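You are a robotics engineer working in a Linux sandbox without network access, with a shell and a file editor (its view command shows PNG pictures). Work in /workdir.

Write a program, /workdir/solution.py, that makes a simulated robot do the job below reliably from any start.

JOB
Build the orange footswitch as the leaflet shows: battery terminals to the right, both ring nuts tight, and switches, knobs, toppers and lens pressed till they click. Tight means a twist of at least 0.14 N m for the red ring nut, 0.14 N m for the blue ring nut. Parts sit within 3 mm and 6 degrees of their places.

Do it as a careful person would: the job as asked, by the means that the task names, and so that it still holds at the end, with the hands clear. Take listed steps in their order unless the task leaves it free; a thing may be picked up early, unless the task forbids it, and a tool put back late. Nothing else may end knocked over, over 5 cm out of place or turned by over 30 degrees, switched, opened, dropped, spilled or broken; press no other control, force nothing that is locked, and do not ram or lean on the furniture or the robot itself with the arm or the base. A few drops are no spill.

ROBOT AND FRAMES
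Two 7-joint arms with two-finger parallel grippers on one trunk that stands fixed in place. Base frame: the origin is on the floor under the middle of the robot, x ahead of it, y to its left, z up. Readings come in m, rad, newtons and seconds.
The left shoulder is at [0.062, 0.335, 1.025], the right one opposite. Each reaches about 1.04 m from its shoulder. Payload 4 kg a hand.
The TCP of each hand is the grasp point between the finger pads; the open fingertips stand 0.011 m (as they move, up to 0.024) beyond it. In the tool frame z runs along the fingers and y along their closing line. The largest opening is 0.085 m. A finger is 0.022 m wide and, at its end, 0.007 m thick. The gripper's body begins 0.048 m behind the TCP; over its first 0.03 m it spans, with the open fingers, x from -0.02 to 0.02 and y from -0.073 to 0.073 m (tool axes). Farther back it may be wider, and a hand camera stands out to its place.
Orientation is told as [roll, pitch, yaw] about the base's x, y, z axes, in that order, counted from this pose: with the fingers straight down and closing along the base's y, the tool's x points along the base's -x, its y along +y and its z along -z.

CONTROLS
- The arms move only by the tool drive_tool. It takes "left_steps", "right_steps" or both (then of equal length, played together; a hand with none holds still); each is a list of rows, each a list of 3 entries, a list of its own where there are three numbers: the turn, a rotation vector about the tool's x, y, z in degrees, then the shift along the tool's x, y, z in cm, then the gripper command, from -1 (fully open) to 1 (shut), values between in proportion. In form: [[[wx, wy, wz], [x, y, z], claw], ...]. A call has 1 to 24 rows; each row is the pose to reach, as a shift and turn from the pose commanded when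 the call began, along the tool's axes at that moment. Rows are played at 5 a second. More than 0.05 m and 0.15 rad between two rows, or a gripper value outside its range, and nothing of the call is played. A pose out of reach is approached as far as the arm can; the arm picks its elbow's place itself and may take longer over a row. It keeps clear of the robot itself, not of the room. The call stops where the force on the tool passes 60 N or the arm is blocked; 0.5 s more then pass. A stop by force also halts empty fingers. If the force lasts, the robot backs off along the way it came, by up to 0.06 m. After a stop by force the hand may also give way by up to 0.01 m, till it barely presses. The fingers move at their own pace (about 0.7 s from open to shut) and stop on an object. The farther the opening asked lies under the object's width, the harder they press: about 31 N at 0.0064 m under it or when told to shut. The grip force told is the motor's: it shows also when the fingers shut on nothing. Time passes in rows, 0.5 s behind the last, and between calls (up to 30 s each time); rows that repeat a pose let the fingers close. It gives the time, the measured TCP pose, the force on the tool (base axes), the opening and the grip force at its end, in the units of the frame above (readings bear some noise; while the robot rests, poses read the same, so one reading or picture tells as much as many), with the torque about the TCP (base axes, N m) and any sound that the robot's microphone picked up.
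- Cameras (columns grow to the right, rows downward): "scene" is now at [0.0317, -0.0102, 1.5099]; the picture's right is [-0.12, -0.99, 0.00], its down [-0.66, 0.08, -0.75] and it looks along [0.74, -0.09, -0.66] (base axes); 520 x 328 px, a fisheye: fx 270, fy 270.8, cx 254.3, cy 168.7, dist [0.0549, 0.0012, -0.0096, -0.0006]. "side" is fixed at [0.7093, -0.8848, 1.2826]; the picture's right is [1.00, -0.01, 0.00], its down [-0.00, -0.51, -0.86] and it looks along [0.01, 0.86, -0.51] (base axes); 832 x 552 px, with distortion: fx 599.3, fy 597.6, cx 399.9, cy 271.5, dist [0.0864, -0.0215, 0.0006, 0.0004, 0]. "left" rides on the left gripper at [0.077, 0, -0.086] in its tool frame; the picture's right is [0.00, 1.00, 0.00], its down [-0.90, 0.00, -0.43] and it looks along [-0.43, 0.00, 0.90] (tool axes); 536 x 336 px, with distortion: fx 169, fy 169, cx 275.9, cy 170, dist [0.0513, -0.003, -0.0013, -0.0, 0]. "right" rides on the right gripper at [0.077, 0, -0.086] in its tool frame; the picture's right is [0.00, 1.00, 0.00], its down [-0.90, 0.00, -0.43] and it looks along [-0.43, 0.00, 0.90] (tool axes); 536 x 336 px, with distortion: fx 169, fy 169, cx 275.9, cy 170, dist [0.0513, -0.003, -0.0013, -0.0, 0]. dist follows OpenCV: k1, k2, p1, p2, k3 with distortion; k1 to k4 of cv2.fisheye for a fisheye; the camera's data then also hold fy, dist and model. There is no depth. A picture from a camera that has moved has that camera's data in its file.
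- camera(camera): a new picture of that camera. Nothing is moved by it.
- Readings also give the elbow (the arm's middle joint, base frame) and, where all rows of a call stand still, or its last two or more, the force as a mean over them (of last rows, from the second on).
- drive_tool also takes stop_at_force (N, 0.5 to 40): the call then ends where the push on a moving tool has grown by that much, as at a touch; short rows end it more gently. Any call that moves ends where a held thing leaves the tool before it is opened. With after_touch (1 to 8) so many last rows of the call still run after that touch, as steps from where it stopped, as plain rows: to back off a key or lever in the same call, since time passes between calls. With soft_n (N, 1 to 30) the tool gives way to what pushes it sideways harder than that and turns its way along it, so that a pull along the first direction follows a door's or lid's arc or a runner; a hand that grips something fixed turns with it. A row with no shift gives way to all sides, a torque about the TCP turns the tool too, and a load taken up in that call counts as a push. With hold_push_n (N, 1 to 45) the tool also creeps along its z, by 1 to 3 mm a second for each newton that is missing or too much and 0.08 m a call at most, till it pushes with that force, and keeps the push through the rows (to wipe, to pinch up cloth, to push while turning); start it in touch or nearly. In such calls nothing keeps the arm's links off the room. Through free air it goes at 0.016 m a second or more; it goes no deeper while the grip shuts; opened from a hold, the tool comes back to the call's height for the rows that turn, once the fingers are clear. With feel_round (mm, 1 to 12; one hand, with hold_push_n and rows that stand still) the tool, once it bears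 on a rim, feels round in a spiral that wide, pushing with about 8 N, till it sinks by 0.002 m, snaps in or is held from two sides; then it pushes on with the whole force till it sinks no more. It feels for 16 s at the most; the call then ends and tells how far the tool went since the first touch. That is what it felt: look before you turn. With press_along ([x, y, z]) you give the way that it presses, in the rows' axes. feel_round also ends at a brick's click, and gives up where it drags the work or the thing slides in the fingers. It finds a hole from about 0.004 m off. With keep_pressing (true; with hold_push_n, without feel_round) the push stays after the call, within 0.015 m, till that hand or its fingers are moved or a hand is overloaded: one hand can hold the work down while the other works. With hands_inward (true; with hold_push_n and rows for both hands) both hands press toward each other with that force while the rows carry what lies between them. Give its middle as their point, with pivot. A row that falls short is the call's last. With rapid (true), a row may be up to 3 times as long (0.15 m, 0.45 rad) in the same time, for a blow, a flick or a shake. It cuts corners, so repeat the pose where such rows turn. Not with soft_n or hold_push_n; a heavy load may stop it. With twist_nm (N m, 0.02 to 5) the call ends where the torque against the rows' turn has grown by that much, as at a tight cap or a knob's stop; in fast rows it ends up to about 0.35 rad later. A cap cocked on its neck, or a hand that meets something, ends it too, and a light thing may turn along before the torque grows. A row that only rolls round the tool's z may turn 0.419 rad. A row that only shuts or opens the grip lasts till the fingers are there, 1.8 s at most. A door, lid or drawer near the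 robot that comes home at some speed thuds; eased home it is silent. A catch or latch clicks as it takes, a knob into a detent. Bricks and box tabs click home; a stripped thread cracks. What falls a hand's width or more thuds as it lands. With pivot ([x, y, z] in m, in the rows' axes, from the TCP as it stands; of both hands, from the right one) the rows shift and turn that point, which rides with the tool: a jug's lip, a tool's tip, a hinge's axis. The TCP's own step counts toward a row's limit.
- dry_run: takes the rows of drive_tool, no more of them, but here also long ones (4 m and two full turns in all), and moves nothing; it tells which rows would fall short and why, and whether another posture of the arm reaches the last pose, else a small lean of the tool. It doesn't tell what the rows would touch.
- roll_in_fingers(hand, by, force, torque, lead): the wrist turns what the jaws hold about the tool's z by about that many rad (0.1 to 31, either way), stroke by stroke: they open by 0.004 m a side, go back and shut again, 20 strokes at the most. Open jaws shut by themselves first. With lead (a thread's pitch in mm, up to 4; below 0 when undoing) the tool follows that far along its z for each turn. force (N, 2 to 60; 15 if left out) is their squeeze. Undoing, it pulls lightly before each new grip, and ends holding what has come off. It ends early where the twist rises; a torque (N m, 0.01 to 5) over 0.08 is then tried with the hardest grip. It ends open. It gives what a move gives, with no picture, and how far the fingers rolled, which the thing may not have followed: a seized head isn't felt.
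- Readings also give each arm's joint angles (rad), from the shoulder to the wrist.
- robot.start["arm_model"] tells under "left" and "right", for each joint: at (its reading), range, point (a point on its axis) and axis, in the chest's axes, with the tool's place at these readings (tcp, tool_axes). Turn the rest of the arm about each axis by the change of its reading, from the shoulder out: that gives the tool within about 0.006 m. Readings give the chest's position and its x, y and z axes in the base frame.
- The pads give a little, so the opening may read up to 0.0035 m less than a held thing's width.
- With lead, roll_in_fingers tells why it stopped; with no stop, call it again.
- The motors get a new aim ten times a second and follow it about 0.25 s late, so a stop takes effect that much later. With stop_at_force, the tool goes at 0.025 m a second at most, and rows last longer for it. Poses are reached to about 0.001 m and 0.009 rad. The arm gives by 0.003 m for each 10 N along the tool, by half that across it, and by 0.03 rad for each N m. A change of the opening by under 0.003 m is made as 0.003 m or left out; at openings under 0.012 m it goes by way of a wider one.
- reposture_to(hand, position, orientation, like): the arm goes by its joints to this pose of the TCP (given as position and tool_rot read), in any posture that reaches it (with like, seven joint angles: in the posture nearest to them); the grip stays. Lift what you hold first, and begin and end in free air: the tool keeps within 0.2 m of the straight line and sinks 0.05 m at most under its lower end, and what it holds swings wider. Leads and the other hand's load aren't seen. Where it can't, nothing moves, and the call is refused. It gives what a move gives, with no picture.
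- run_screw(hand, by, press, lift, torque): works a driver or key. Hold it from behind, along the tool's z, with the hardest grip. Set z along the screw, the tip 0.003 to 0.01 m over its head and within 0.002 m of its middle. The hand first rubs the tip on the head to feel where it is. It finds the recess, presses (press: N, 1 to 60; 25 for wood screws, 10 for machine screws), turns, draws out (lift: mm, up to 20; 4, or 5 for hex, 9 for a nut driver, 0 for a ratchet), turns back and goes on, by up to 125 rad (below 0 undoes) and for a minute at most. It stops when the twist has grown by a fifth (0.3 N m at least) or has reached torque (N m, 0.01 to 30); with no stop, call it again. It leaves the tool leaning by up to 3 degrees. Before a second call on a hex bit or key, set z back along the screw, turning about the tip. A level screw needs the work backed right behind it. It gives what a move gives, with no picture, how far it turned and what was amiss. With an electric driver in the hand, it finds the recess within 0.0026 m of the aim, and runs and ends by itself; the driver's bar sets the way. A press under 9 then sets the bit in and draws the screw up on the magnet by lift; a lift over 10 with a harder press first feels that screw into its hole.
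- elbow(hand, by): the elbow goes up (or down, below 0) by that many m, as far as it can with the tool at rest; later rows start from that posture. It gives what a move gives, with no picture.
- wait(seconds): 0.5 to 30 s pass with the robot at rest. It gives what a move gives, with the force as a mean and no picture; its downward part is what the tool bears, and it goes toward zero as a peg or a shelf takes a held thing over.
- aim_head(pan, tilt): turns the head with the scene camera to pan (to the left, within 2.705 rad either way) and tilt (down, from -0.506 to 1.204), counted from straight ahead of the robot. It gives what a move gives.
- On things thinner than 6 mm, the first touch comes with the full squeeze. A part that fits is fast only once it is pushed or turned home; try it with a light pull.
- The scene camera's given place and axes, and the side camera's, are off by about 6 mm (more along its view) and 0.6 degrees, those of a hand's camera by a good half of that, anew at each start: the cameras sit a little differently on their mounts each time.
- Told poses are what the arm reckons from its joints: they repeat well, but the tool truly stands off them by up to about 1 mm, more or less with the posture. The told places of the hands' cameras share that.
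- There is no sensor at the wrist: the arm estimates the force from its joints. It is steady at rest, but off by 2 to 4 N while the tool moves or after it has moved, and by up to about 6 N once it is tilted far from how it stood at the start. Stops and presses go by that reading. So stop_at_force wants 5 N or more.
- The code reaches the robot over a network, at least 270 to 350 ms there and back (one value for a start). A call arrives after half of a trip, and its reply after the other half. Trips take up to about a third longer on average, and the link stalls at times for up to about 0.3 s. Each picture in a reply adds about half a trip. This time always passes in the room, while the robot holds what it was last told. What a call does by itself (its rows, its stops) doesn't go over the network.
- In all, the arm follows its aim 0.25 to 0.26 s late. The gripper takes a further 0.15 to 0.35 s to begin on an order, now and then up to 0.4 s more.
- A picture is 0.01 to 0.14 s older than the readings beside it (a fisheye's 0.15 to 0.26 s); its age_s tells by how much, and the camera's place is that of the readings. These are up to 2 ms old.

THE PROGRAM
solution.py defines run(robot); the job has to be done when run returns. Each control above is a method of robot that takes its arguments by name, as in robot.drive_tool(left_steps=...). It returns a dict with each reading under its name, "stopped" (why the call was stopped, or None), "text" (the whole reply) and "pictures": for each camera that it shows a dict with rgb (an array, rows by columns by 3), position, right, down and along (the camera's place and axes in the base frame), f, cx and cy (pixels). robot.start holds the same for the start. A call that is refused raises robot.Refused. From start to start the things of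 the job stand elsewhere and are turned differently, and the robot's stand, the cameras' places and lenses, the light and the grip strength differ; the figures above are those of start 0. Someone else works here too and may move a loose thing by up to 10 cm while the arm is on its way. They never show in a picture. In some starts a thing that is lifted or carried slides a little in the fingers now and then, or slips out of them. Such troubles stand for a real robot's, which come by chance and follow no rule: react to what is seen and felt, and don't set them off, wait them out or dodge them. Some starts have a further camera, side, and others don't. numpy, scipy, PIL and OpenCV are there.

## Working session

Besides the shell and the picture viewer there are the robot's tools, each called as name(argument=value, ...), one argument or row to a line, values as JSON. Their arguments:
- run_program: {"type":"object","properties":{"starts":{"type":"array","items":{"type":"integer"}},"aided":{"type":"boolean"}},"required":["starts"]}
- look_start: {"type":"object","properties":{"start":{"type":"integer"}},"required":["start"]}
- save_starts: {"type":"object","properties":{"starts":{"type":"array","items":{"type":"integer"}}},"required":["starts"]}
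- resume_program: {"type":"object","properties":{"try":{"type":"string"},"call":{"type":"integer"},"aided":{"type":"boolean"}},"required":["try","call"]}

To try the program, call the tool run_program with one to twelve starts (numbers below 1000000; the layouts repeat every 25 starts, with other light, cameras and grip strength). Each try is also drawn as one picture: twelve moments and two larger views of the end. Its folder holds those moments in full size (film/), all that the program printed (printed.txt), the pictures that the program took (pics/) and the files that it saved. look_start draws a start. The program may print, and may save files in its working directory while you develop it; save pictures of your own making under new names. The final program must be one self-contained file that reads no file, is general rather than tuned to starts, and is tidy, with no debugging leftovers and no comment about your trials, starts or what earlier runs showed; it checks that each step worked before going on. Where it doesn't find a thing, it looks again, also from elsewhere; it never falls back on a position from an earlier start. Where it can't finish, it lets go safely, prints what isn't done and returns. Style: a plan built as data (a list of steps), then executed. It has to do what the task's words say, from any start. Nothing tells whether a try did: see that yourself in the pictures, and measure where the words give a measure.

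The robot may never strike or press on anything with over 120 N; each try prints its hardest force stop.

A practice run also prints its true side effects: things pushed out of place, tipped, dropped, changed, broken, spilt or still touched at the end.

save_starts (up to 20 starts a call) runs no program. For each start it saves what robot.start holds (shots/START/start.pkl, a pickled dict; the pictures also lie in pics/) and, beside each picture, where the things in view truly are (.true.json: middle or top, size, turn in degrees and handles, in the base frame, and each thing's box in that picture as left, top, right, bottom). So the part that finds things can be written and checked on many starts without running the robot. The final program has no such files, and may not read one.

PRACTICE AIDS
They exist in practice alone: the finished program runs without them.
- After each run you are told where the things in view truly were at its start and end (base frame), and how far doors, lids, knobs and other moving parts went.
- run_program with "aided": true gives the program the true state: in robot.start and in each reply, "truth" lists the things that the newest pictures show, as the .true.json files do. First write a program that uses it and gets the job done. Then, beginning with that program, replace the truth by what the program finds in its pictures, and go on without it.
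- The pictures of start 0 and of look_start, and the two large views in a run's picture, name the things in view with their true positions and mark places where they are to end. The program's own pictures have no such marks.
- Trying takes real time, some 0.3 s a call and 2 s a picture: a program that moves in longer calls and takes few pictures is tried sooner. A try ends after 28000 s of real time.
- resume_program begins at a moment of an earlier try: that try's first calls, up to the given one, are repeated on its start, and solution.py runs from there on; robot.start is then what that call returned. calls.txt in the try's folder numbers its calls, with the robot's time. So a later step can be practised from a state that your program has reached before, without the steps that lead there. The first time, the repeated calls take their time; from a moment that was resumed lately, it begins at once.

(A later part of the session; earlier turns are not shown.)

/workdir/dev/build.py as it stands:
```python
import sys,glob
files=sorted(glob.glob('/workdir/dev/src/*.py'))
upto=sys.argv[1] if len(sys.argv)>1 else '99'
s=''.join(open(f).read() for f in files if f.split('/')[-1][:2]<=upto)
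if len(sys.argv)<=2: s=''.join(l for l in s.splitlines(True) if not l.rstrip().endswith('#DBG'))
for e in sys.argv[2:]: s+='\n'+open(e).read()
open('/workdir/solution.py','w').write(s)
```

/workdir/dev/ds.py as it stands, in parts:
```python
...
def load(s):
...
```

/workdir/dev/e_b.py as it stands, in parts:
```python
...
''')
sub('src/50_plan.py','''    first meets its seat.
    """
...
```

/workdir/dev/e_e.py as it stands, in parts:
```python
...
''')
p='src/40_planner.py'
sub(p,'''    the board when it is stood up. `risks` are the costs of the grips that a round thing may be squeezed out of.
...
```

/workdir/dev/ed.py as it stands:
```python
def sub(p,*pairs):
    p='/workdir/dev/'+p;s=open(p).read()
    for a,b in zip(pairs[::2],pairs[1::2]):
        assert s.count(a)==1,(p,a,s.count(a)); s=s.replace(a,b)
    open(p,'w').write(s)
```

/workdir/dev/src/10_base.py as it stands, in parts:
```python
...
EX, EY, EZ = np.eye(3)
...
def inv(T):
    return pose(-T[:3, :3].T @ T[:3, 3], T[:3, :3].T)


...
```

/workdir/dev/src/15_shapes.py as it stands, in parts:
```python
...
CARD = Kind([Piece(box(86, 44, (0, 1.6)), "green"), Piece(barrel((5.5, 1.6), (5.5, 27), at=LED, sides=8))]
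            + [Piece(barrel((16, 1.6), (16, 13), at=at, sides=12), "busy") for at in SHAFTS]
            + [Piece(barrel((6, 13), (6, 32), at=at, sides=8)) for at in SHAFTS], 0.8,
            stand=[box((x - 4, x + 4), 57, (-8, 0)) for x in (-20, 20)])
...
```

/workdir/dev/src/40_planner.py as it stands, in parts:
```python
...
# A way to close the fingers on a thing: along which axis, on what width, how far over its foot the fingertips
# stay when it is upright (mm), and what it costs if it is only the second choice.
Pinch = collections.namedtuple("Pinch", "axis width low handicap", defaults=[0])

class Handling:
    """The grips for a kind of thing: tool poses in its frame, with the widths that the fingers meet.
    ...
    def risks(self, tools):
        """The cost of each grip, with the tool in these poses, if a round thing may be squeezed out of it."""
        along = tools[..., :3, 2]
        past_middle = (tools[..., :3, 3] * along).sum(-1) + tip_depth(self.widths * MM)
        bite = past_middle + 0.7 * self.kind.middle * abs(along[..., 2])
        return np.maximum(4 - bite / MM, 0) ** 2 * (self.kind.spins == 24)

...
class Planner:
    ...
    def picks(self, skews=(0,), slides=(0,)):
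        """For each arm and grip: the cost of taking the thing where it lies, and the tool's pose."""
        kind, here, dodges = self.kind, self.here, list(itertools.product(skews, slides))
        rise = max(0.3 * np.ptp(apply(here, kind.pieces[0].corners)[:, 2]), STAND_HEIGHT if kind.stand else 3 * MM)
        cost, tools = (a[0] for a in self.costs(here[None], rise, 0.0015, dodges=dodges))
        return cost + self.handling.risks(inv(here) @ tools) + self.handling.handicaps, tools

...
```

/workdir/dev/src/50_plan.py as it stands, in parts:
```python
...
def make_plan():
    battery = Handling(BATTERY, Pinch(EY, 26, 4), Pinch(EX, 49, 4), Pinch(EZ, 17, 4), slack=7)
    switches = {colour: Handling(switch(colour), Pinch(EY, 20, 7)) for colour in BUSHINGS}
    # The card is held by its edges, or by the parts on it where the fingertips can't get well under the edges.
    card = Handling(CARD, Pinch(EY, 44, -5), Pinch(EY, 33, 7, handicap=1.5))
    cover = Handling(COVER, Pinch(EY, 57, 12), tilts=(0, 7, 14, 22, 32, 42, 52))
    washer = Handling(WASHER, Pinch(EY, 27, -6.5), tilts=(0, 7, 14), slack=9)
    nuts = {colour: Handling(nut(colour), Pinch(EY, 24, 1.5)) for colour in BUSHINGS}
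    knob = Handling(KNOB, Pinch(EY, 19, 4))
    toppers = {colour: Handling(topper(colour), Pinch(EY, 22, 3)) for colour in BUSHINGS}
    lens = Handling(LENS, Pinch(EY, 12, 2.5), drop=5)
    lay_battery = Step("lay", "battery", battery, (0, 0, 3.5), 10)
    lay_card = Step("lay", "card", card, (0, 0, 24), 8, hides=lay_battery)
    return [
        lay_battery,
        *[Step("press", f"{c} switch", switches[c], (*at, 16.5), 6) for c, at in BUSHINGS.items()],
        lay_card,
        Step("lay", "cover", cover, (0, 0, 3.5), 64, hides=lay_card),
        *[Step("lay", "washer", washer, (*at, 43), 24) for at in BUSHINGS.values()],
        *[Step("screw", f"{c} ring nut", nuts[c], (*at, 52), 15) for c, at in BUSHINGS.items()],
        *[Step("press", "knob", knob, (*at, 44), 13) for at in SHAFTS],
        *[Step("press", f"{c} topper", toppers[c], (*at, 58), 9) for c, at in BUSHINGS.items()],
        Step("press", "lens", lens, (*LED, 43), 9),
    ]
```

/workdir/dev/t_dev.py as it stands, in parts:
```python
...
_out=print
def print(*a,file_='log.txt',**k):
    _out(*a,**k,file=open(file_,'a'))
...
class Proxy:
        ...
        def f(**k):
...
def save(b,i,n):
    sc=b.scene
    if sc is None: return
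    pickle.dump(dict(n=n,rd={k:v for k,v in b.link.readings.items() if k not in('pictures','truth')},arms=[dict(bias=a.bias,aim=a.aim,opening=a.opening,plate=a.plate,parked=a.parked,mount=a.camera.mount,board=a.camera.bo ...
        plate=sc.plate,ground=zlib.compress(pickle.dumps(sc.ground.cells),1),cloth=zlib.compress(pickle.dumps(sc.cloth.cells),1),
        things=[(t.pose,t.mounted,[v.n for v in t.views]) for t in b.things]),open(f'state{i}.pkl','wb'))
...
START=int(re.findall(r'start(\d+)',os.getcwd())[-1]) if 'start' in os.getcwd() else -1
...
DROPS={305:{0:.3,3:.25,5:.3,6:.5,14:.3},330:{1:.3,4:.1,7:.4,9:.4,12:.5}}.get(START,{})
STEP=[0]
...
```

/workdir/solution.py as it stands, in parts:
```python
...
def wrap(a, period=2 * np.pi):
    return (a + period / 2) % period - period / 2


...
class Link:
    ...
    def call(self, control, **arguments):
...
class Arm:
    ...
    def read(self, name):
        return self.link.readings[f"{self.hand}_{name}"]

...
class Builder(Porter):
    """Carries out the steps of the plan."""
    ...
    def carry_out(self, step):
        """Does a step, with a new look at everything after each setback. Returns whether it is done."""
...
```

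run_program(
  starts=[11002,11003,403,405,410,423],
  aided=true,
)

```text
start 11002: the program ran to its end; ended at 381 s after 162 calls; force stops 0; side effects: none; picture: runs/040_start11002/film.png
truly, at the start (base frame, m): green battery middle [0.786, 0.255, 0.765], turned -90.0 degrees; nylon washer middle [0.786, -0.29, 0.766], turned -90.0 degrees; nylon washer middle [0.786, -0.37, 0.766], turned -90.0 degrees; circuit card middle [0.681, 0.11, 0.781], turned -90.0 degrees; orange cover middle [0.889, -0.094, 0.764], turned 85.0 degrees; red stomp switch middle [0.76, 0.332, 0.755], turned 73.0 degrees; red ring nut middle [0.678, -0.242, 0.761], turned -148.0 degrees; red switch topper middle [0.648, -0.317, 0.763], turned -33.0 degrees; blue stomp switch middle [0.579, 0.278, 0.767], turned -151.0 degrees; blue ring nut middle [0.698, -0.4, 0.761], turned 82.0 degrees; blue switch topper middle [0.627, -0.401, 0.763], turned 16.0 degrees; fluted knob middle [0.82, -0.465, 0.766], turned -131.0 degrees; fluted knob middle [0.775, -0.443, 0.766], turned 179.0 degrees; fluted knob middle [0.652, -0.474, 0.766], turned 72.0 degrees; yellow lens middle [0.549, -0.467, 0.763], turned 118.0 degrees; footswitch plate middle [0.696, -0.1, 0.772], turned -90.0 degrees
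truly, at the end (base frame, m): green battery middle [0.786, 0.255, 0.765], turned -90.0 degrees; nylon washer middle [0.786, -0.29, 0.766], turned -90.0 degrees; nylon washer middle [0.786, -0.37, 0.766], turned -90.0 degrees; circuit card middle [0.696, -0.101, 0.797], turned -90.0 degrees; orange cover middle [0.889, -0.094, 0.764], turned 85.0 degrees; red stomp switch middle [0.76, 0.332, 0.755], turned 73.0 degrees; red ring nut middle [0.678, -0.242, 0.761], turned -148.0 degrees; red switch topper middle [0.648, -0.317, 0.763], turned -33.0 degrees; blue stomp switch middle [0.579, 0.278, 0.767], turned -151.0 degrees; blue ring nut middle [0.698, -0.4, 0.761], turned 82.0 degrees; blue switch topper middle [0.627, -0.401, 0.763], turned 16.0 degrees; fluted knob middle [0.82, -0.465, 0.766], turned -131.0 degrees; fluted knob middle [0.775, -0.443, 0.766], turned 179.0 degrees; fluted knob middle [0.652, -0.474, 0.766], turned 72.0 degrees; yellow lens middle [0.549, -0.467, 0.763], turned 118.0 degrees; teal t-shirt middle [0.684, 0.441, 0.789], its own corners (two of the hem, then the upper outer ends) [[0.692, 0.348, 0.748], [0.665, 0.452, 0.747], [0.813, 0.361, 0.757], [0.624, 0.372, 0.746]], the middle of its top edge [0.716, 0.552, 0.75], 12% lying open
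True 1 True
True 1 True
done
Setback injected at (0.684,0.053,0.824) 270/14/0
Setback with the card: the card slipped in the fingers
Setback injected at (0.695,-0.100,0.846) 270/0/0
Setback with the card: the card slipped in the fingers

start 11003: the program ran to its end; ended at 396 s after 161 calls; force stops 0; side effects: none; picture: runs/040_start11003/film.png
truly, at the start (base frame, m): green battery middle [0.759, 0.411, 0.762], turned -64.0 degrees; nylon washer middle [0.786, -0.19, 0.766], turned -90.0 degrees; nylon washer middle [0.786, -0.27, 0.766], turned -90.0 degrees; circuit card middle [0.681, 0.21, 0.781], turned -90.0 degrees; orange cover middle [0.797, 0.144, 0.776], turned -101.0 degrees; red stomp switch middle [0.691, 0.363, 0.767], turned 166.0 degrees; red ring nut middle [0.741, -0.208, 0.761], turned -143.0 degrees; red switch topper middle [0.607, -0.193, 0.763], turned -86.0 degrees; blue stomp switch middle [0.588, 0.327, 0.767], turned 32.0 degrees; blue ring nut middle [0.721, -0.27, 0.761], turned -90.0 degrees; blue switch topper middle [0.62, -0.262, 0.763], turned 128.0 degrees; fluted knob middle [0.779, -0.34, 0.766], turned 148.0 degrees; fluted knob middle [0.723, -0.361, 0.766], turned 30.0 degrees; fluted knob middle [0.686, -0.36, 0.766], turned -90.0 degrees; yellow lens middle [0.646, -0.337, 0.763], turned 25.0 degrees; footswitch plate middle [0.696, 0.0, 0.772], turned -90.0 degrees
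truly, at the end (base frame, m): green battery middle [0.759, 0.411, 0.762], turned -64.0 degrees; nylon washer middle [0.786, -0.19, 0.766], turned -90.0 degrees; nylon washer middle [0.786, -0.27, 0.766], turned -90.0 degrees; circuit card middle [0.697, 0.0, 0.797], turned -90.0 degrees; orange cover middle [0.797, 0.144, 0.776], turned -101.0 degrees; red stomp switch middle [0.691, 0.363, 0.767], turned 166.0 degrees; red ring nut middle [0.741, -0.208, 0.761], turned -143.0 degrees; red switch topper middle [0.607, -0.193, 0.763], turned -86.0 degrees; blue stomp switch middle [0.588, 0.327, 0.767], turned 32.0 degrees; blue ring nut middle [0.721, -0.27, 0.761], turned -90.0 degrees; blue switch topper middle [0.62, -0.262, 0.763], turned 128.0 degrees; fluted knob middle [0.779, -0.34, 0.766], turned 148.0 degrees; fluted knob middle [0.723, -0.361, 0.766], turned 30.0 degrees; fluted knob middle [0.686, -0.36, 0.766], turned -90.0 degrees; yellow lens middle [0.646, -0.337, 0.763], turned 25.0 degrees; teal t-shirt middle [0.684, 0.541, 0.789], its own corners (two of the hem, then the upper outer ends) [[0.692, 0.448, 0.748], [0.665, 0.552, 0.747], [0.813, 0.461, 0.757], [0.624, 0.472, 0.746]], the middle of its top edge [0.716, 0.652, 0.75], 12% lying open
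True 1 True
True 1 True
done
Setback injected at (0.684,0.167,0.822) 270/0/0
Setback with the card: the card slipped in the fingers
Setback injected at (0.695,-0.000,0.846) 270/0/0
Setback with the card: the card slipped in the fingers

start 403: the program ran to its end; ended at 499 s after 204 calls; force stops 0; side effects: none; picture: runs/040_start403/film.png
truly, at the start (base frame, m): green battery middle [0.759, 0.411, 0.762], turned -64.0 degrees; nylon washer middle [0.786, -0.19, 0.766], turned -90.0 degrees; nylon washer middle [0.786, -0.27, 0.766], turned -90.0 degrees; circuit card middle [0.681, 0.21, 0.781], turned -90.0 degrees; orange cover middle [0.797, 0.144, 0.776], turned -101.0 degrees; red stomp switch middle [0.691, 0.363, 0.767], turned 166.0 degrees; red ring nut middle [0.741, -0.208, 0.761], turned -143.0 degrees; red switch topper middle [0.607, -0.193, 0.763], turned -86.0 degrees; blue stomp switch middle [0.588, 0.327, 0.767], turned 32.0 degrees; blue ring nut middle [0.721, -0.27, 0.761], turned -90.0 degrees; blue switch topper middle [0.62, -0.262, 0.763], turned 128.0 degrees; fluted knob middle [0.779, -0.34, 0.766], turned 148.0 degrees; fluted knob middle [0.723, -0.361, 0.766], turned 30.0 degrees; fluted knob middle [0.686, -0.36, 0.766], turned -90.0 degrees; yellow lens middle [0.646, -0.337, 0.763], turned 25.0 degrees; footswitch plate middle [0.696, 0.0, 0.772], turned -90.0 degrees
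truly, at the end (base frame, m): green battery middle [0.759, 0.411, 0.762], turned -64.0 degrees; nylon washer middle [0.786, -0.19, 0.766], turned -90.0 degrees; nylon washer middle [0.786, -0.27, 0.766], turned -90.0 degrees; circuit card middle [0.696, -0.001, 0.797], turned -90.0 degrees; orange cover middle [0.797, 0.144, 0.776], turned -101.0 degrees; red stomp switch middle [0.691, 0.363, 0.767], turned 166.0 degrees; red ring nut middle [0.741, -0.208, 0.761], turned -143.0 degrees; red switch topper middle [0.607, -0.193, 0.763], turned -86.0 degrees; blue stomp switch middle [0.588, 0.327, 0.767], turned 32.0 degrees; blue ring nut middle [0.721, -0.27, 0.761], turned -90.0 degrees; blue switch topper middle [0.62, -0.262, 0.763], turned 128.0 degrees; fluted knob middle [0.779, -0.34, 0.766], turned 148.0 degrees; fluted knob middle [0.723, -0.361, 0.766], turned 30.0 degrees; fluted knob middle [0.686, -0.36, 0.766], turned -90.0 degrees; yellow lens middle [0.646, -0.337, 0.763], turned 25.0 degrees; teal t-shirt middle [0.684, 0.541, 0.789], its own corners (two of the hem, then the upper outer ends) [[0.692, 0.448, 0.748], [0.665, 0.552, 0.747], [0.813, 0.461, 0.757], [0.624, 0.472, 0.746]], the middle of its top edge [0.716, 0.652, 0.75], 12% lying open
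True 2 True
True 1 True
done
Setback injected at (0.686,0.158,0.823) 270/0/0
Setback with the card: the card slipped in the fingers
Setback with the card: the card slipped in the fingers
Setback injected at (0.697,0.000,0.847) 90/0/0
Setback with the card: the card slipped in the fingers

start 405: the program ran to its end; ended at 348 s after 148 calls; force stops 0; side effects: none; picture: runs/040_start405/film.png
truly, at the start (base frame, m): green battery middle [0.786, 0.255, 0.765], turned -90.0 degrees; nylon washer middle [0.786, -0.29, 0.766], turned -90.0 degrees; nylon washer middle [0.786, -0.37, 0.766], turned -90.0 degrees; circuit card middle [0.681, 0.11, 0.781], turned -90.0 degrees; orange cover middle [0.608, 0.106, 0.776], turned -93.0 degrees; red stomp switch middle [0.689, 0.301, 0.767], turned 90.0 degrees; red ring nut middle [0.703, -0.268, 0.761], turned 169.0 degrees; red switch topper middle [0.55, -0.24, 0.763], turned -31.0 degrees; blue stomp switch middle [0.617, 0.246, 0.767], turned 45.0 degrees; blue ring nut middle [0.712, -0.319, 0.761], turned 158.0 degrees; blue switch topper middle [0.581, -0.337, 0.763], turned 173.0 degrees; fluted knob middle [0.802, -0.422, 0.766], turned 119.0 degrees; fluted knob middle [0.741, -0.46, 0.766], turned -90.0 degrees; fluted knob middle [0.722, -0.412, 0.766], turned 19.0 degrees; yellow lens middle [0.644, -0.43, 0.763], turned 44.0 degrees; footswitch plate middle [0.696, -0.1, 0.772], turned -90.0 degrees
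truly, at the end (base frame, m): green battery middle [0.786, 0.255, 0.765], turned -90.0 degrees; nylon washer middle [0.786, -0.29, 0.766], turned -90.0 degrees; nylon washer middle [0.786, -0.37, 0.766], turned -90.0 degrees; circuit card middle [0.696, -0.1, 0.797], turned -90.0 degrees; orange cover middle [0.608, 0.106, 0.776], turned -93.0 degrees; red stomp switch middle [0.689, 0.301, 0.767], turned 101.0 degrees; red ring nut middle [0.703, -0.268, 0.761], turned 169.0 degrees; red switch topper middle [0.55, -0.24, 0.763], turned -31.0 degrees; blue stomp switch middle [0.617, 0.246, 0.767], turned 45.0 degrees; blue ring nut middle [0.712, -0.319, 0.761], turned 158.0 degrees; blue switch topper middle [0.581, -0.337, 0.763], turned 173.0 degrees; fluted knob middle [0.802, -0.422, 0.766], turned 119.0 degrees; fluted knob middle [0.741, -0.46, 0.766], turned -90.0 degrees; fluted knob middle [0.722, -0.412, 0.766], turned 19.0 degrees; yellow lens middle [0.644, -0.43, 0.763], turned 44.0 degrees; teal t-shirt middle [0.683, 0.442, 0.789], its own corners (two of the hem, then the upper outer ends) [[0.692, 0.348, 0.748], [0.664, 0.452, 0.747], [0.812, 0.361, 0.757], [0.624, 0.373, 0.746]], the middle of its top edge [0.716, 0.552, 0.75], 12% lying open
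True 1 True
True 1 True
done
Setback injected at (0.683,0.072,0.834) 270/14/0
Setback with the card: the card slipped in the fingers
Setback injected at (0.695,-0.100,0.846) 270/0/0
Setback with the card: the card slipped in the fingers

start 410: the program ran to its end; ended at 376 s after 163 calls; force stops 0; side effects: none; picture: runs/040_start410/film.png
truly, at the start (base frame, m): green battery middle [0.806, 0.233, 0.765], turned -137.0 degrees; nylon washer middle [0.786, -0.29, 0.766], turned -90.0 degrees; nylon washer middle [0.786, -0.37, 0.766], turned -90.0 degrees; circuit card middle [0.681, 0.11, 0.781], turned -90.0 degrees; orange cover middle [0.848, 0.03, 0.774], turned -129.0 degrees; red stomp switch middle [0.666, 0.238, 0.767], turned -74.0 degrees; red ring nut middle [0.746, -0.244, 0.761], turned -155.0 degrees; red switch topper middle [0.622, -0.204, 0.763], turned 160.0 degrees; blue stomp switch middle [0.575, 0.209, 0.767], turned -95.0 degrees; blue ring nut middle [0.696, -0.335, 0.761], turned -58.0 degrees; blue switch topper middle [0.596, -0.368, 0.763], turned 118.0 degrees; fluted knob middle [0.823, -0.407, 0.766], turned 175.0 degrees; fluted knob middle [0.751, -0.479, 0.766], turned 42.0 degrees; fluted knob middle [0.649, -0.48, 0.766], turned 48.0 degrees; yellow lens middle [0.6, -0.41, 0.763], turned -11.0 degrees; folded teal t-shirt middle [0.707, -0.683, 0.774], turned -89.0 degrees
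truly, at the end (base frame, m): green battery middle [0.806, 0.233, 0.765], turned -137.0 degrees; nylon washer middle [0.786, -0.29, 0.766], turned -90.0 degrees; nylon washer middle [0.786, -0.37, 0.766], turned -90.0 degrees; circuit card middle [0.696, -0.1, 0.797], turned -90.0 degrees; orange cover middle [0.849, 0.03, 0.774], turned -129.0 degrees; red stomp switch middle [0.666, 0.238, 0.767], turned -74.0 degrees; red ring nut middle [0.746, -0.244, 0.761], turned -155.0 degrees; red switch topper middle [0.622, -0.204, 0.763], turned 160.0 degrees; blue stomp switch middle [0.575, 0.209, 0.767], turned -95.0 degrees; blue ring nut middle [0.696, -0.335, 0.761], turned -58.0 degrees; blue switch topper middle [0.596, -0.368, 0.763], turned 118.0 degrees; fluted knob middle [0.823, -0.407, 0.766], turned 175.0 degrees; fluted knob middle [0.751, -0.479, 0.766], turned 42.0 degrees; fluted knob middle [0.649, -0.48, 0.766], turned 48.0 degrees; yellow lens middle [0.6, -0.41, 0.763], turned -11.0 degrees; teal t-shirt middle [0.684, 0.441, 0.789], its own corners (two of the hem, then the upper outer ends) [[0.692, 0.348, 0.748], [0.665, 0.452, 0.747], [0.813, 0.361, 0.757], [0.624, 0.372, 0.746]], the middle of its top edge [0.716, 0.552, 0.75], 12% lying open
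True 1 True
True 1 True
done
Setback injected at (0.685,0.063,0.824) 270/14/0
Setback with the card: the card slipped in the fingers
Setback injected at (0.696,-0.100,0.846) 270/0/0
Setback with the card: the card slipped in the fingers

start 423: the program ran to its end; ended at 403 s after 175 calls; force stops 0; side effects: none; picture: runs/040_start423/film.png
truly, at the start (base frame, m): green battery middle [0.772, 0.381, 0.765], turned -3.0 degrees; nylon washer middle [0.786, -0.14, 0.766], turned -90.0 degrees; nylon washer middle [0.786, -0.22, 0.766], turned -90.0 degrees; circuit card middle [0.681, 0.26, 0.781], turned -90.0 degrees; orange cover middle [0.822, 0.199, 0.776], turned -99.0 degrees; red stomp switch middle [0.693, 0.479, 0.755], turned 92.0 degrees; red ring nut middle [0.674, -0.104, 0.761], turned -169.0 degrees; red switch topper middle [0.62, -0.064, 0.763], turned -114.0 degrees; blue stomp switch middle [0.569, 0.39, 0.767], turned -85.0 degrees; blue ring nut middle [0.674, -0.239, 0.761], turned 164.0 degrees; blue switch topper middle [0.598, -0.163, 0.763], turned -39.0 degrees; fluted knob middle [0.8, -0.278, 0.766], turned -103.0 degrees; fluted knob middle [0.722, -0.291, 0.766], turned -48.0 degrees; fluted knob middle [0.592, -0.303, 0.766], turned -49.0 degrees; yellow lens middle [0.557, -0.306, 0.763], turned -90.0 degrees; footswitch plate middle [0.696, 0.05, 0.772], turned -90.0 degrees
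truly, at the end (base frame, m): green battery middle [0.772, 0.381, 0.765], turned -3.0 degrees; nylon washer middle [0.786, -0.14, 0.766], turned -90.0 degrees; nylon washer middle [0.786, -0.22, 0.766], turned -90.0 degrees; circuit card middle [0.696, 0.051, 0.797], turned -90.0 degrees; orange cover middle [0.822, 0.199, 0.776], turned -99.0 degrees; red stomp switch middle [0.693, 0.479, 0.755], turned 92.0 degrees; red ring nut middle [0.674, -0.104, 0.761], turned -169.0 degrees; red switch topper middle [0.62, -0.064, 0.763], turned -114.0 degrees; blue stomp switch middle [0.569, 0.39, 0.767], turned -85.0 degrees; blue ring nut middle [0.674, -0.239, 0.761], turned 164.0 degrees; blue switch topper middle [0.598, -0.163, 0.763], turned -39.0 degrees; fluted knob middle [0.8, -0.278, 0.766], turned -103.0 degrees; fluted knob middle [0.722, -0.291, 0.766], turned -48.0 degrees; fluted knob middle [0.592, -0.303, 0.766], turned -49.0 degrees; yellow lens middle [0.557, -0.306, 0.763], turned -90.0 degrees; teal t-shirt middle [0.683, 0.592, 0.789], its own corners (two of the hem, then the upper outer ends) [[0.692, 0.498, 0.748], [0.664, 0.602, 0.747], [0.812, 0.511, 0.757], [0.624, 0.523, 0.746]], the middle of its top edge [0.716, 0.702, 0.75], 12% lying open
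True 1 True
True 1 True
done
Setback injected at (0.683,0.228,0.822) 270/0/0
Setback with the card: the card slipped in the fingers
Setback injected at (0.696,0.050,0.846) 270/0/0
Setback with the card: the card slipped in the fingers
```

```bash
cd /workdir/runs; cp ../dev/old/solution_036.py ../solution.py; head -4 040_start11002/log.txt | cut -c1-150; head -8 040_start11002/replies.txt | cut -c1-420; for d in 040_start403 040_start11003; do echo "#### $d"; sed -n '/===== drop/,$p' $d/log.txt | grep -v "survey\|^plate\|TOUCH\|^  view" | cut -c1-135; done
```

```text
unwind [2.124, -0.668, 1.436, 1.693, 0.663, 1.555, 2.405]
calib right 0.84 [ 0.695  -0.1003  0.7576] -89.8
calib left 0.76 [ 0.6951 -0.1004  0.7573] -90.03
battery (0.7845,0.2537,0.7660) up [-0.  0.  1.] yaw -91
1  right_steps=5 |t 1.8 [0.4338, -0.3276, 1.049] [0.0, 0.0, -0.601] [-0.1, 0.1, -0.4] [-0.24, -0.06, 0.04] 0.0853 0.1 [0.177, -0.5061, 1.3887] [2.101, -0.539, 1.578, 1.693, 0.543, 1.463, 1.955]
2 reposture_to hand=right position=[0.6, -0.27, 1.0] orientation=[0.0, 0.0, 3.142] like=[0.0, 0.7, 0.0, 1.2, 0.0, 1.2, 0.0] |t 8.7 [0.5996, -0.2702, 0.9999] [0.0, 0.0, 3.14] [0.2, 1.4, -0.1] [-0.16, -0.01, 0.09] 0.0853 0.1 [0.294, -0.309, 1.3741] [0.113, 0.592, 0.009, 1.185, -0.005, 1.363, -0.105]
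3  left_steps=6 |t 10.8 [0.6403, 0.1345, 0.95] [0.005, 0.0, 0.196] [0.0, -0.7, -0.1] [0.08, 0.09, 0.09] 0.0853 0.0 [0.3682, 0.283, 1.307] [0.171, 0.84, -0.384, 0.934, 0.29, 1.415, 2.464]
4  right_steps=2 |t 12.0 [0.6408, -0.2701, 0.951] [0.002, -0.002, -2.946] [-0.7, 0.8, 0.3] [-0.25, -0.15, 0.17] 0.0853 0.0 [0.3398, -0.3111, 1.3389] [0.087, 0.73, -0.031, 1.093, 0.023, 1.321, 0.08]
5  left_steps=22 |t 17.3 [0.66, 0.2704, 0.91] [0.002, -0.002, -3.135] [0.4, 0.4, -0.9] [-0.11, 0.11, 0.09] 0.0853 0.0 [0.36, 0.2679, 1.313] [0.222, 0.813, 0.274, 1.08, -0.208, 1.276, 0.024]
6  right_steps=2 |t 18.5 [0.6597, -0.2697, 0.9094] [0.002, -0.003, -3.14] [-1.2, -0.4, -0.9] [-0.03, -0.08, 0.02] 0.0853 0.0 [0.363, -0.303, 1.3151] [0.106, 0.81, 0.016, 1.072, -0.01, 1.264, -0.089]
7  right_steps=6 |t 20.6 [0.6628, -0.0795, 0.8908] [0.002, -0.002, -3.138] [-0.8, -0.4, -1.5] [0.13, -0.15, 0.2] 0.0853 0.1 [0.3799, -0.2, 1.2649] [0.401, 0.963, 0.024, 0.813, -0.019, 1.367, -0.38]
  view 0 right (0.662,-0.080,0.891) 180/0/0
#### 040_start403
===== drop 0.25
examine card 2 0.78 (0.6817,0.2110,0.7669) up [-0.  0.  1.] yaw -90
   TRUE circuit card [0.7 1.  1.1] tilt 0 0.0 yaw -90.0 -90.2 [0.765, 0.797]
plan cost 0.2 30.5 False
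move left (0.682,0.211,0.783) 270/0/0 (0.697,0.000,0.799) 270/0/0
hover 0.75 (0.6817,0.2110,0.7669) up [-0.  0.  1.] yaw -90 [ 0. -0.  0.]
grip 44.0 [-0.2  0.  -0.1] [ 0.  -0.1  0. ]
Setback injected at (0.686,0.158,0.823) 270/0/0
Setback with the card: the card slipped in the fingers
examine card 2 0.77 (0.6861,0.1567,0.7669) up [-0.  0.  1.] yaw -92
   TRUE circuit card [1.1 1.7 3.1] tilt 3 0.0 yaw -92.0 -91.7 [0.761, 0.798]
examine card 3 0.76 (0.6858,0.1567,0.7669) up [-0.  0.  1.] yaw -92
   TRUE circuit card [0.8 1.7 3.1] tilt 3 0.0 yaw -92.0 -91.6 [0.761, 0.798]
plan cost 0.1 30.2 False
move left (0.686,0.157,0.783) 268/0/0 (0.697,0.000,0.799) 270/0/0
hover 0.78 (0.6853,0.1567,0.7669) up [-0.  0.  1.] yaw -92 [-0.6 -0.   0. ]
grip 44.0 [ 0.1 -0.  -0.3] [ 0.  -0.8  0. ]
  call 103 stopped in row 6 (left hand): the held thing left the tool; the commanded pose is now the measured one []
Setback with the card: the card slipped in the fingers
examine card 2 0.0 False
examine card 2 0.71 (0.6330,0.1707,0.7669) up [-0.  0.  1.] yaw -75
   TRUE circuit card [ 2.  -0.3  9.1] tilt 0 0.0 yaw -75.0 -74.6 [0.757, 0.789]
examine card 3 0.78 (0.6316,0.1718,0.7589) up [-0.  0.  1.] yaw -75
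   TRUE circuit card [0.6 0.8 1.1] tilt 0 0.0 yaw -75.0 -74.9 [0.757, 0.789]
plan cost 3.2 33.4 False
move left (0.632,0.172,0.790) 105/0/0 (0.697,0.000,0.812) 90/0/0
hover 0.85 (0.6315,0.1718,0.7589) up [-0.  0.  1.] yaw -75 [-0.1 -0.   0. ]
grip 33.6 [-0.  0.  0.] [ 0.  -0.5  0. ]
in hand 0.8 0.83 [ 0.6 -0.4  1.3] [-0.   1.1 -0.3] 33.6 [1.09]
   truth circuit card [0.2 0.4 1.5] tilt 1 1.3 yaw -90.0 -89.8
above [-0.6  0.5 13.3] allowed 4.0 [-0.6  0.6  1.2] False
touch [0.1 0.5 1. ] allowed 4.0 [-1.   1.1  1.8] False
mounted 0.84 0.85 [ 0.5  0.3 -0.8] [-0.  -0.   0.3]
   TRUE circuit card [0.7 1.2 0.5] tilt 0 0.0 yaw -90.0 -90.0 [0.781, 0.813]
===== drop 0.1
plan cost 0.0 1030.0 False
move left (0.697,0.000,0.799) 90/0/0 (0.697,0.000,0.799) 90/0/0
grip 44.0 [ 0.1  0.  -0. ] [0.  0.6 0. ]
Setback injected at (0.697,0.000,0.847) 90/0/0
Setback with the card: the card slipped in the fingers
examine card 2 0.69 (0.6962,0.0002,0.7819) up [ 0. -0.  1.] yaw -90
   TRUE circuit card [0.2 1.2 0.1] tilt 0 0.1 yaw -90.0 -90.3 [0.781, 0.813]
examine card 3 0.67 (0.6962,-0.0001,0.7819) up [ 0. -0.  1.] yaw -90
   TRUE circuit card [0.2 0.9 0.1] tilt 0 0.2 yaw -90.0 -90.2 [0.781, 0.813]
mounted 0.76 0.78 [-0.4 -1.2 -1.1] [-0.3 -1.  -0.1]
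   TRUE circuit card [0.7 1.7 0.5] tilt 0 0.0 yaw -90.0 -90.1 [0.781, 0.813]
===== end call 204 clock 499.1 real 555 cpu 93 MB 370
#### 040_start11003
===== drop 0.2
examine card 2 0.8 (0.6806,0.2094,0.7657) up [-0.  0.  1.] yaw -90
   TRUE circuit card [-0.4 -0.6 -0.1] tilt 0 0.0 yaw -90.0 -90.2 [0.765, 0.797]
plan cost 0.2 30.5 False
move left (0.681,0.209,0.782) 270/0/0 (0.695,-0.000,0.798) 270/0/0
hover 0.8 (0.6806,0.2094,0.7657) up [-0.  0.  1.] yaw -90 [-0.  0.  0.]
grip 43.9 [ 0.  0. -0.] [ 0.  -0.4  0. ]
Setback injected at (0.684,0.167,0.822) 270/0/0
Setback with the card: the card slipped in the fingers
examine card 2 0.75 (0.6812,0.1668,0.7657) up [-0.  0.  1.] yaw -90
   TRUE circuit card [0.2 0.8 1.9] tilt 8 0.0 yaw -91.0 -90.3 [0.757, 0.8]
examine card 3 0.75 (0.6811,0.1669,0.7657) up [-0.  0.  1.] yaw -91
   TRUE circuit card [0.1 0.9 1.9] tilt 8 0.0 yaw -91.0 -90.6 [0.757, 0.8]
plan cost 0.1 30.1 False
move left (0.681,0.167,0.782) 269/0/0 (0.695,-0.000,0.798) 270/0/0
hover 0.79 (0.6812,0.1668,0.7657) up [-0.  0.  1.] yaw -90 [ 0.1 -0.1  0. ]
grip 43.9 [-0.  -0.  -0.1] [ 0.  -0.1  0. ]
in hand 0.75 0.76 [-0.   0.2  0.1] [-0.   0.7  0.3] 43.9 [0.92]
   truth circuit card [-0.1  0.9  3. ] tilt 8 0.7 yaw -91.0 -90.4
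above [ 1.1 -0.8 13. ] allowed 4.0 [0.2 1.2 0.8] False
rim [0.9 0.  4. ] allowed 4.0 [-0.4  0.5  2. ] False
touch [0.6 0.6 2.3] allowed 4.0 [-3.9 -3.9  6.6] False
mounted 0.71 0.72 [ 0.2  0.2 -0.8] [-0.   0.3 -0.8]
   TRUE circuit card [-0.  -0.4  0.5] tilt 0 0.0 yaw -91.0 -90.3 [0.781, 0.813]
===== drop 0.3
plan cost 0.0 1030.0 False
move left (0.695,-0.000,0.798) 270/0/0 (0.695,-0.000,0.798) 270/0/0
grip 43.9 [ 0.4 -0.   0. ] [ 0.  -0.1  0. ]
Setback injected at (0.695,-0.000,0.846) 270/0/0
Setback with the card: the card slipped in the fingers
examine card 2 0.71 (0.6939,-0.0005,0.7858) up [-0.01 -0.18  0.98] yaw -88
   TRUE circuit card [-1.4 -0.6 -0.3] tilt 12 10.3 yaw -88.0 -87.7 [0.78, 0.822]
examine card 3 0.69 (0.6937,0.0003,0.7855) up [-0.   -0.21  0.98] yaw -88
   TRUE circuit card [-1.1  0.4 -0.6] tilt 12 12.1 yaw -88.0 -87.7 [0.78, 0.822]
plan cost 2.1 42.2 False
move left (0.697,0.008,0.804) 97/21/13 (0.695,0.007,0.800) 90/22/0
hover 0.89 (0.6942,-0.0001,0.7855) up [-0.   -0.21  0.98] yaw -87 [ 0.5 -0.3  0. ]
grip 43.9 [-0.2 -0.  -0.1] [0.  0.5 0. ]
in hand 0.85 0.85 [0.2 0.1 0.3] [-0.  -0.3  0. ] 43.9 [1.1]
   truth circuit card [-0.2 -0.4 -0.1] tilt 0 0.3 yaw -90.0 -90.2
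above [ 0.5 -0.1 13.3] allowed 4.0 [-0.1  1.3 -1.8] False
touch [ 0.3  0.5 -0.6] allowed 4.0 [-0.6  1.2  0.4] False
mounted 0.8 0.79 [ 0.5 -0.1 -1.1] [ 0.2 -0.6 -0.2]
   TRUE circuit card [-1.3 -0.1  0.5] tilt 0 0.0 yaw -90.0 -90.4 [0.781, 0.813]
===== end call 161 clock 395.4 real 450 cpu 64 MB 365
```

```bash
cd /workdir/runs; for d in 040_*; do echo "#### $d"; grep "^grip\|^rim\|^touch\|wrong\|plan cost" $d/log.txt | cut -c1-42 | tr '\n' '|'; echo; done
```

```text
#### 040_start11002
plan cost 0.5 34.8 False|grip 44.0 [ 0.  -0.  -0.1] [ 0.  -0.8  0. |plan cost 0.3 31.6 False|grip 44.0 [0.3 0.  0.1] [0.  0.1 0. ]|touch [-0.3  0.2  2.7] allowed 4.0 [-0.9  |plan cost 0.0 1030.0 False|grip 44.0 [ 0.   0.  -0.1] [ 0.  -0.4  0. |
#### 040_start11003
plan cost 0.2 30.5 False|grip 43.9 [ 0.  0. -0.] [ 0.  -0.4  0. ]|plan cost 0.1 30.1 False|grip 43.9 [-0.  -0.  -0.1] [ 0.  -0.1  0. |rim [0.9 0.  4. ] allowed 4.0 [-0.4  0.5  |touch [0.6 0.6 2.3] allowed 4.0 [-3.9 -3.9|plan cost 0.0 1030.0 False|grip 43.9 [ 0.4 -0.   0. ] [ 0.  -0.1  0. |plan cost 2.1 42.2 False|grip 43.9 [-0.2 -0.  -0.1] [0.  0.5 0. ]|touch [ 0.3  0.5 -0.6] allowed 4.0 [-0.6  |
#### 040_start403
plan cost 0.2 30.5 False|grip 44.0 [-0.2  0.  -0.1] [ 0.  -0.1  0. |plan cost 0.1 30.2 False|grip 44.0 [ 0.1 -0.  -0.3] [ 0.  -0.8  0. |plan cost 3.2 33.4 False|grip 33.6 [-0.  0.  0.] [ 0.  -0.5  0. ]|touch [0.1 0.5 1. ] allowed 4.0 [-1.   1.1|plan cost 0.0 1030.0 False|grip 44.0 [ 0.1  0.  -0. ] [0.  0.6 0. ]|
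#### 040_start405
plan cost 2.0 36.3 False|grip 33.5 [ 0.1 -0.  -0.1] [0.  0.1 0. ]|plan cost 1.9 32.1 False|grip 34.0 [-0.1 -0.  -0.2] [ 0.  -0.7  0. |touch [-0.3 -0.2  0.7] allowed 4.0 [ 0.3 -|plan cost 0.0 1030.0 False|grip 44.0 [ 0.2  0.  -0. ] [ 0.  -0.1  0. |
#### 040_start410
plan cost 0.5 34.8 False|grip 44.1 [ 0.  -0.   0.2] [ 0.  -0.3  0. |plan cost 1.8 33.1 False|grip 33.4 [ 0.  -0.  -0.1] [0.  0.1 0. ]|touch [-0.5 -0.   3.6] allowed 4.0 [ 0.6  |plan cost 0.0 1030.0 False|grip 44.1 [-0.1 -0.   0. ] [ 0.  -0.2  0. |
#### 040_start423
plan cost 0.1 30.1 False|grip 43.9 [ 0.1 -0.   0. ] [ 0.  -0.1  0. |plan cost 1.7 31.7 False|grip 33.5 [0.4 0.  0.2] [ 0. -0.  0.]|touch [ 0.6 -0.2  4. ] allowed 4.0 [-0.4 -|plan cost 0.0 1030.0 False|grip 43.9 [ 0.1 -0.  -0.2] [ 0.  -0.7  0. |plan cost 1.9 41.6 False|grip 43.9 [0.1 0.  0.1] [0.  0.7 0. ]|touch [-0.5  0.2 -0.7] allowed 4.0 [-0.8 -|
```

```bash
cd /workdir/dev; python3 - <<'E'
from ed import sub
sub('src/40_planner.py',
'''# stay when it is upright (mm), and what it costs if it is only the second choice.
''','''# stay when it is upright (mm), and its handicap if it is a second choice. After a setback, that counts in its favour.
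''',
'''        return cost + self.handling.risks(inv(here) @ tools) + self.handling.handicaps, tools''',
'''        handicaps = self.handling.handicaps * (-1 if self.step.setbacks else 1)
        return cost + self.handling.risks(inv(here) @ tools) + handicaps, tools''')
sub('src/50_plan.py',
'''    # The card is held by its edges, or by the parts on it where the fingertips can't get well under the edges.
    card = Handling(CARD, Pinch(EY, 44, -5), Pinch(EY, 33, 7, handicap=1.5))''',
'''    # The card is held by its edges or, if it has come off its stand, by the parts on it.
    card = Handling(CARD, Pinch(EY, 44, -6.5), Pinch(EY, 33, 7, handicap=1.5))''')
E
cat > sv.py <<'E'
import json,glob,numpy as np,re,sys,cv2
from PIL import Image
rows=[]
for run in sys.argv[1:]:
    run,*k=run.split(':');k=int(k[0]) if k else 0
    d='/workdir/runs/'+run
    L=[l.split() for l in open(d+'/calls.txt')]
    fs=sorted([f for f in glob.glob(d+'/pics/*.json') if not f.split('/')[-1].startswith('000')],key=lambda f:int(re.findall(r'\d+',f.split('/')[-1])[0]))
    cams=[l for l in L if l[3]=='camera'];J=[json.load(open(f)) for f in fs]
    hi=[abs(j['position'][2]-.962)<.003 and abs(j['along'][0])<.03 for j in J]
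    starts=[i for i in range(18,len(J)-4) if all(hi[i:i+4]) and not any(hi[i-4:i-1]) and not hi[i-1]]
    i=starts[k];ims=[]
    print(run,[cams[s][0] for s in starts])
    for n in range(i-4,i+1):
        print('  ',fs[n].split('/')[-1][:-5],cams[n][0],cams[n][1],'gap',int(cams[n][0])-int(cams[n-1][0])-1,np.round(J[n]['position'],3),np.round(J[n]['along'],2))
    print('  ',[(l[0],l[1]) for l in L[int(cams[i-2][0])-1:int(cams[i-1][0])]])
    for n in (i-4,i-3,i-2,i-1):
        im=np.array(Image.open(fs[n][:-4]+'png').convert('RGB'));im=cv2.resize(im[20:320,96:456],None,fx=1.05,fy=1.05)
        ims.append(cv2.putText(im,run[-5:]+' '+cams[n][0],(3,14),0,.5,(255,255,0),1))
    rows.append(np.hstack(ims))
Image.fromarray(np.vstack(rows)).save('a.png')
E
python3 sv.py 037_start11001 037_start11006 036_start11014:1 036_start11021
```

```text
037_start11001 ['284']
   309_right 267 583.1 gap 4 [ 0.598 -0.132  0.892] [ 0.    0.43 -0.91]
   311_right 269 587.0 gap 1 [ 0.696 -0.172  0.897] [ 0.    0.43 -0.9 ]
   316_right 274 598.7 gap 4 [0.598 0.017 0.912] [-0.   -0.43 -0.9 ]
   325_right 282 613.4 gap 7 [ 0.715 -0.08   0.912] [-0.11 -0.41 -0.91]
   327_right 284 616.8 gap 1 [ 0.761 -0.219  0.963] [-0.   -0.43 -0.9 ]
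   [('274', '598.7'), ('275', '600.4'), ('276', '602.8'), ('277', '605.0'), ('278', '606.5'), ('279', '608.1'), ('280', '609.1'), ('281', '613.1'), ('282', '613.4')]
037_start11006 ['278']
   300_left 261 553.2 gap 1 [0.828 0.027 0.897] [ 0.2   0.41 -0.89]
   303_left 264 560.5 gap 2 [0.885 0.127 0.936] [-0.08 -0.11 -0.99]
   307_left 267 568.4 gap 2 [0.816 0.218 0.849] [ 0.26 -0.8  -0.54]
   315_left 275 584.3 gap 7 [0.715 0.07  0.91 ] [-0.11 -0.42 -0.9 ]
   318_left 278 592.0 gap 2 [0.747 0.073 0.961] [ 0.    0.44 -0.9 ]
   [('267', '568.4'), ('268', '570.1'), ('269', '572.2'), ('270', '574.5'), ('271', '576.5'), ('272', '578.5'), ('273', '579.5'), ('274', '583.9'), ('275', '584.3')]
036_start11014 ['240', '351']
   379_left 334 738.7 gap 1 [ 0.689 -0.066  0.921] [-0.43  0.   -0.9 ]
   381_left 336 745.3 gap 1 [ 0.631 -0.141  0.893] [ 0.51  0.38 -0.77]
   387_right 341 759.3 gap 4 [0.599 0.011 0.91 ] [-0.   -0.43 -0.9 ]
   395_right 349 774.6 gap 7 [ 0.715 -0.08   0.911] [-0.11 -0.42 -0.9 ]
   397_right 351 778.0 gap 1 [ 0.761 -0.221  0.963] [-0.   -0.43 -0.9 ]
   [('341', '759.3'), ('342', '761.0'), ('343', '763.2'), ('344', '765.2'), ('345', '766.7'), ('346', '769.4'), ('347', '770.5'), ('348', '774.2'), ('349', '774.6')]
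036_start11021 ['305']
   329_left 287 623.5 gap 5 [0.514 0.073 0.88 ] [ 0.71  0.   -0.71]
   334_left 292 633.7 gap 4 [ 0.675 -0.12   0.896] [ 0.2   0.42 -0.89]
   338_right 295 644.0 gap 2 [0.606 0.151 0.911] [-0.03 -0.43 -0.9 ]
   346_right 303 658.5 gap 7 [ 0.733 -0.038  0.911] [-0.21 -0.37 -0.9 ]
   348_right 305 661.9 gap 1 [ 0.762 -0.17   0.962] [ 0.   -0.43 -0.9 ]
   [('295', '644.0'), ('296', '645.6'), ('297', '647.9'), ('298', '649.8'), ('299', '651.2'), ('300', '653.1'), ('301', '654.1'), ('302', '658.2'), ('303', '658.5')]
```

View /workdir/dev/a.png

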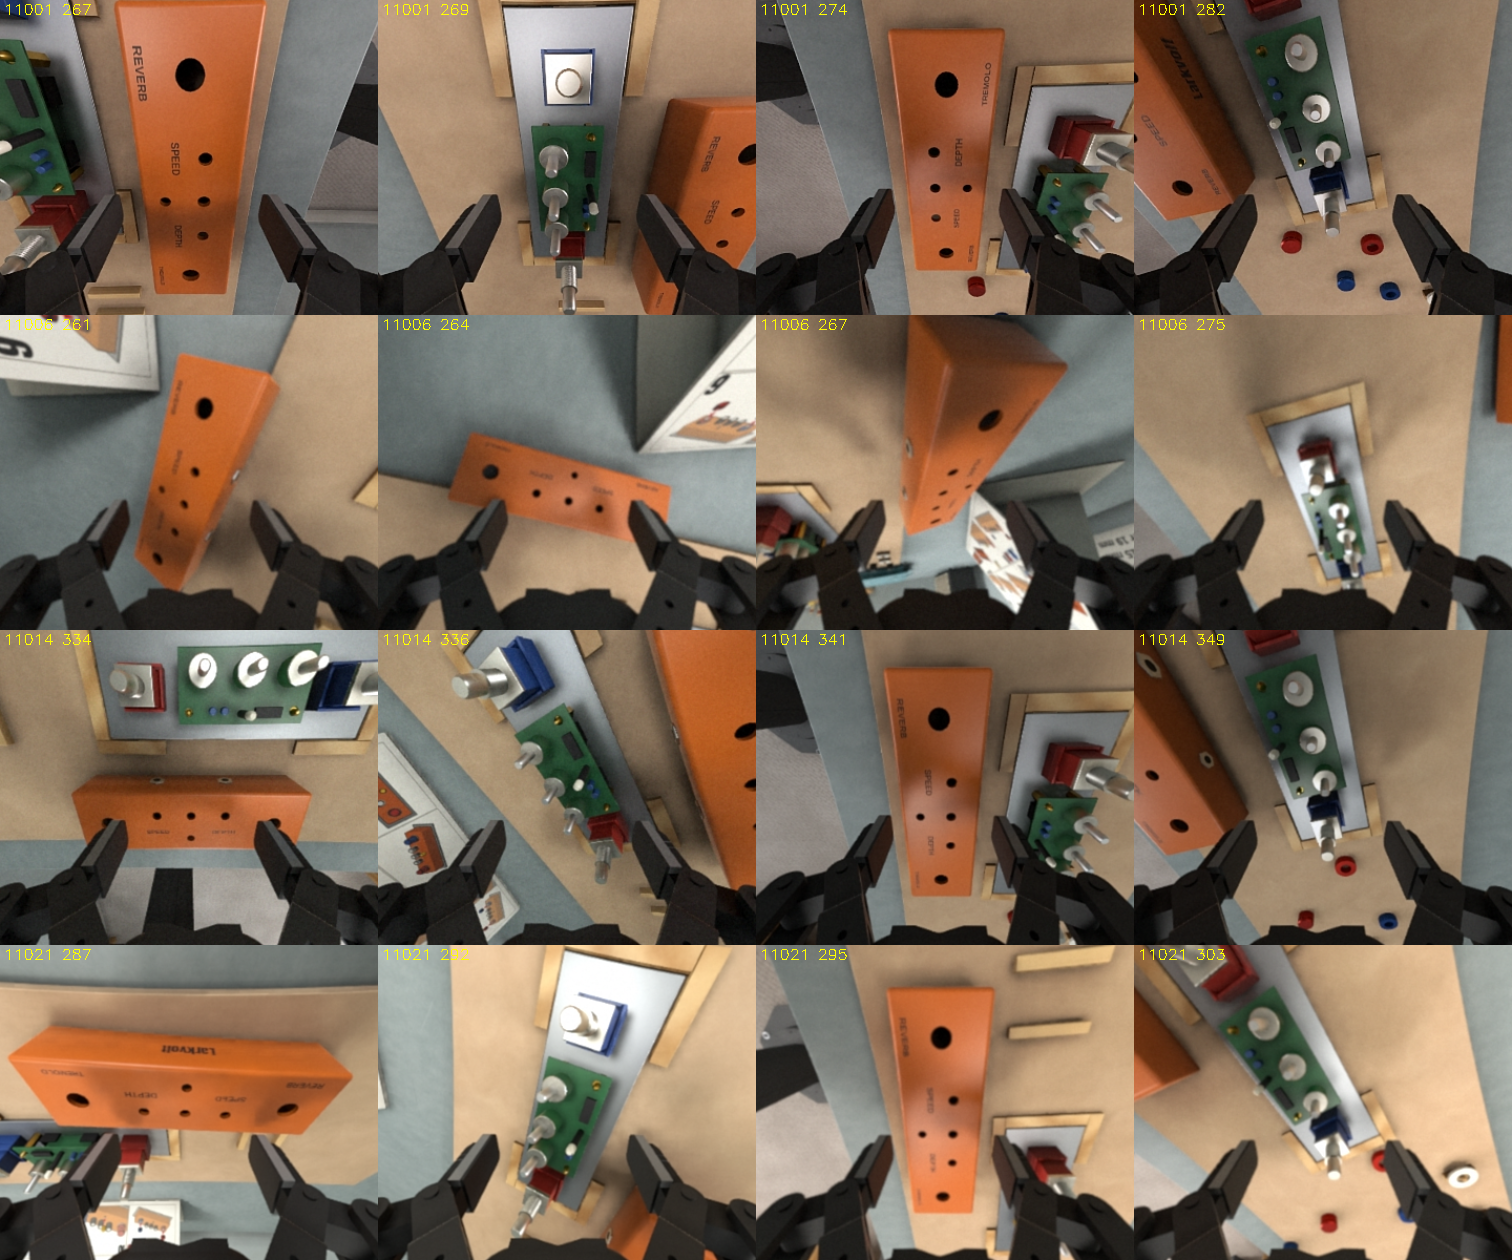

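```bash
cd /workdir/dev; cat > x1.py <<'E'
_ready=Builder.get_ready
def get_ready(b):
    for arm,joints in zip(b.arms,{0:((1,),(5,)),1:((5,),(1,)),2:((1,5),(1,5)),3:((1,),(1,))}[START%4]):
        q=np.array(arm.read('joint angles'))
        for n in joints: q[n-1:n+2]=wrap(q[n-1]+np.pi),-q[n],wrap(q[n+1]+np.pi)
        try: b.link.call('reposture_to',hand=arm.hand,position=list(arm.read('position')),orientation=list(arm.read('tool_rot')),like=np.clip(q,-3,3).tolist())
        except Setback as e: print('prep',e)
        arm.aim=arm.tool;print('odd',arm.hand,arm.read('joint angles'))
    Builder.get_ready=_ready
    _ready(b)
Builder.get_ready=get_ready
def extra(b,plan):
    step=plan[3];step.hides=None;STEP[0]=3
    DROPS[3]={0:.2,1:.25,2:.15,3:.21}[START%4];print('===== drop')
    ok=b.carry_out(step);_out(ok,step.setbacks)
E
python3 build.py 89 t_dev.py x1.py; printf "RESUME=None\nUPTO=0\n" >> ../solution.py
```

```text
(no output)
```

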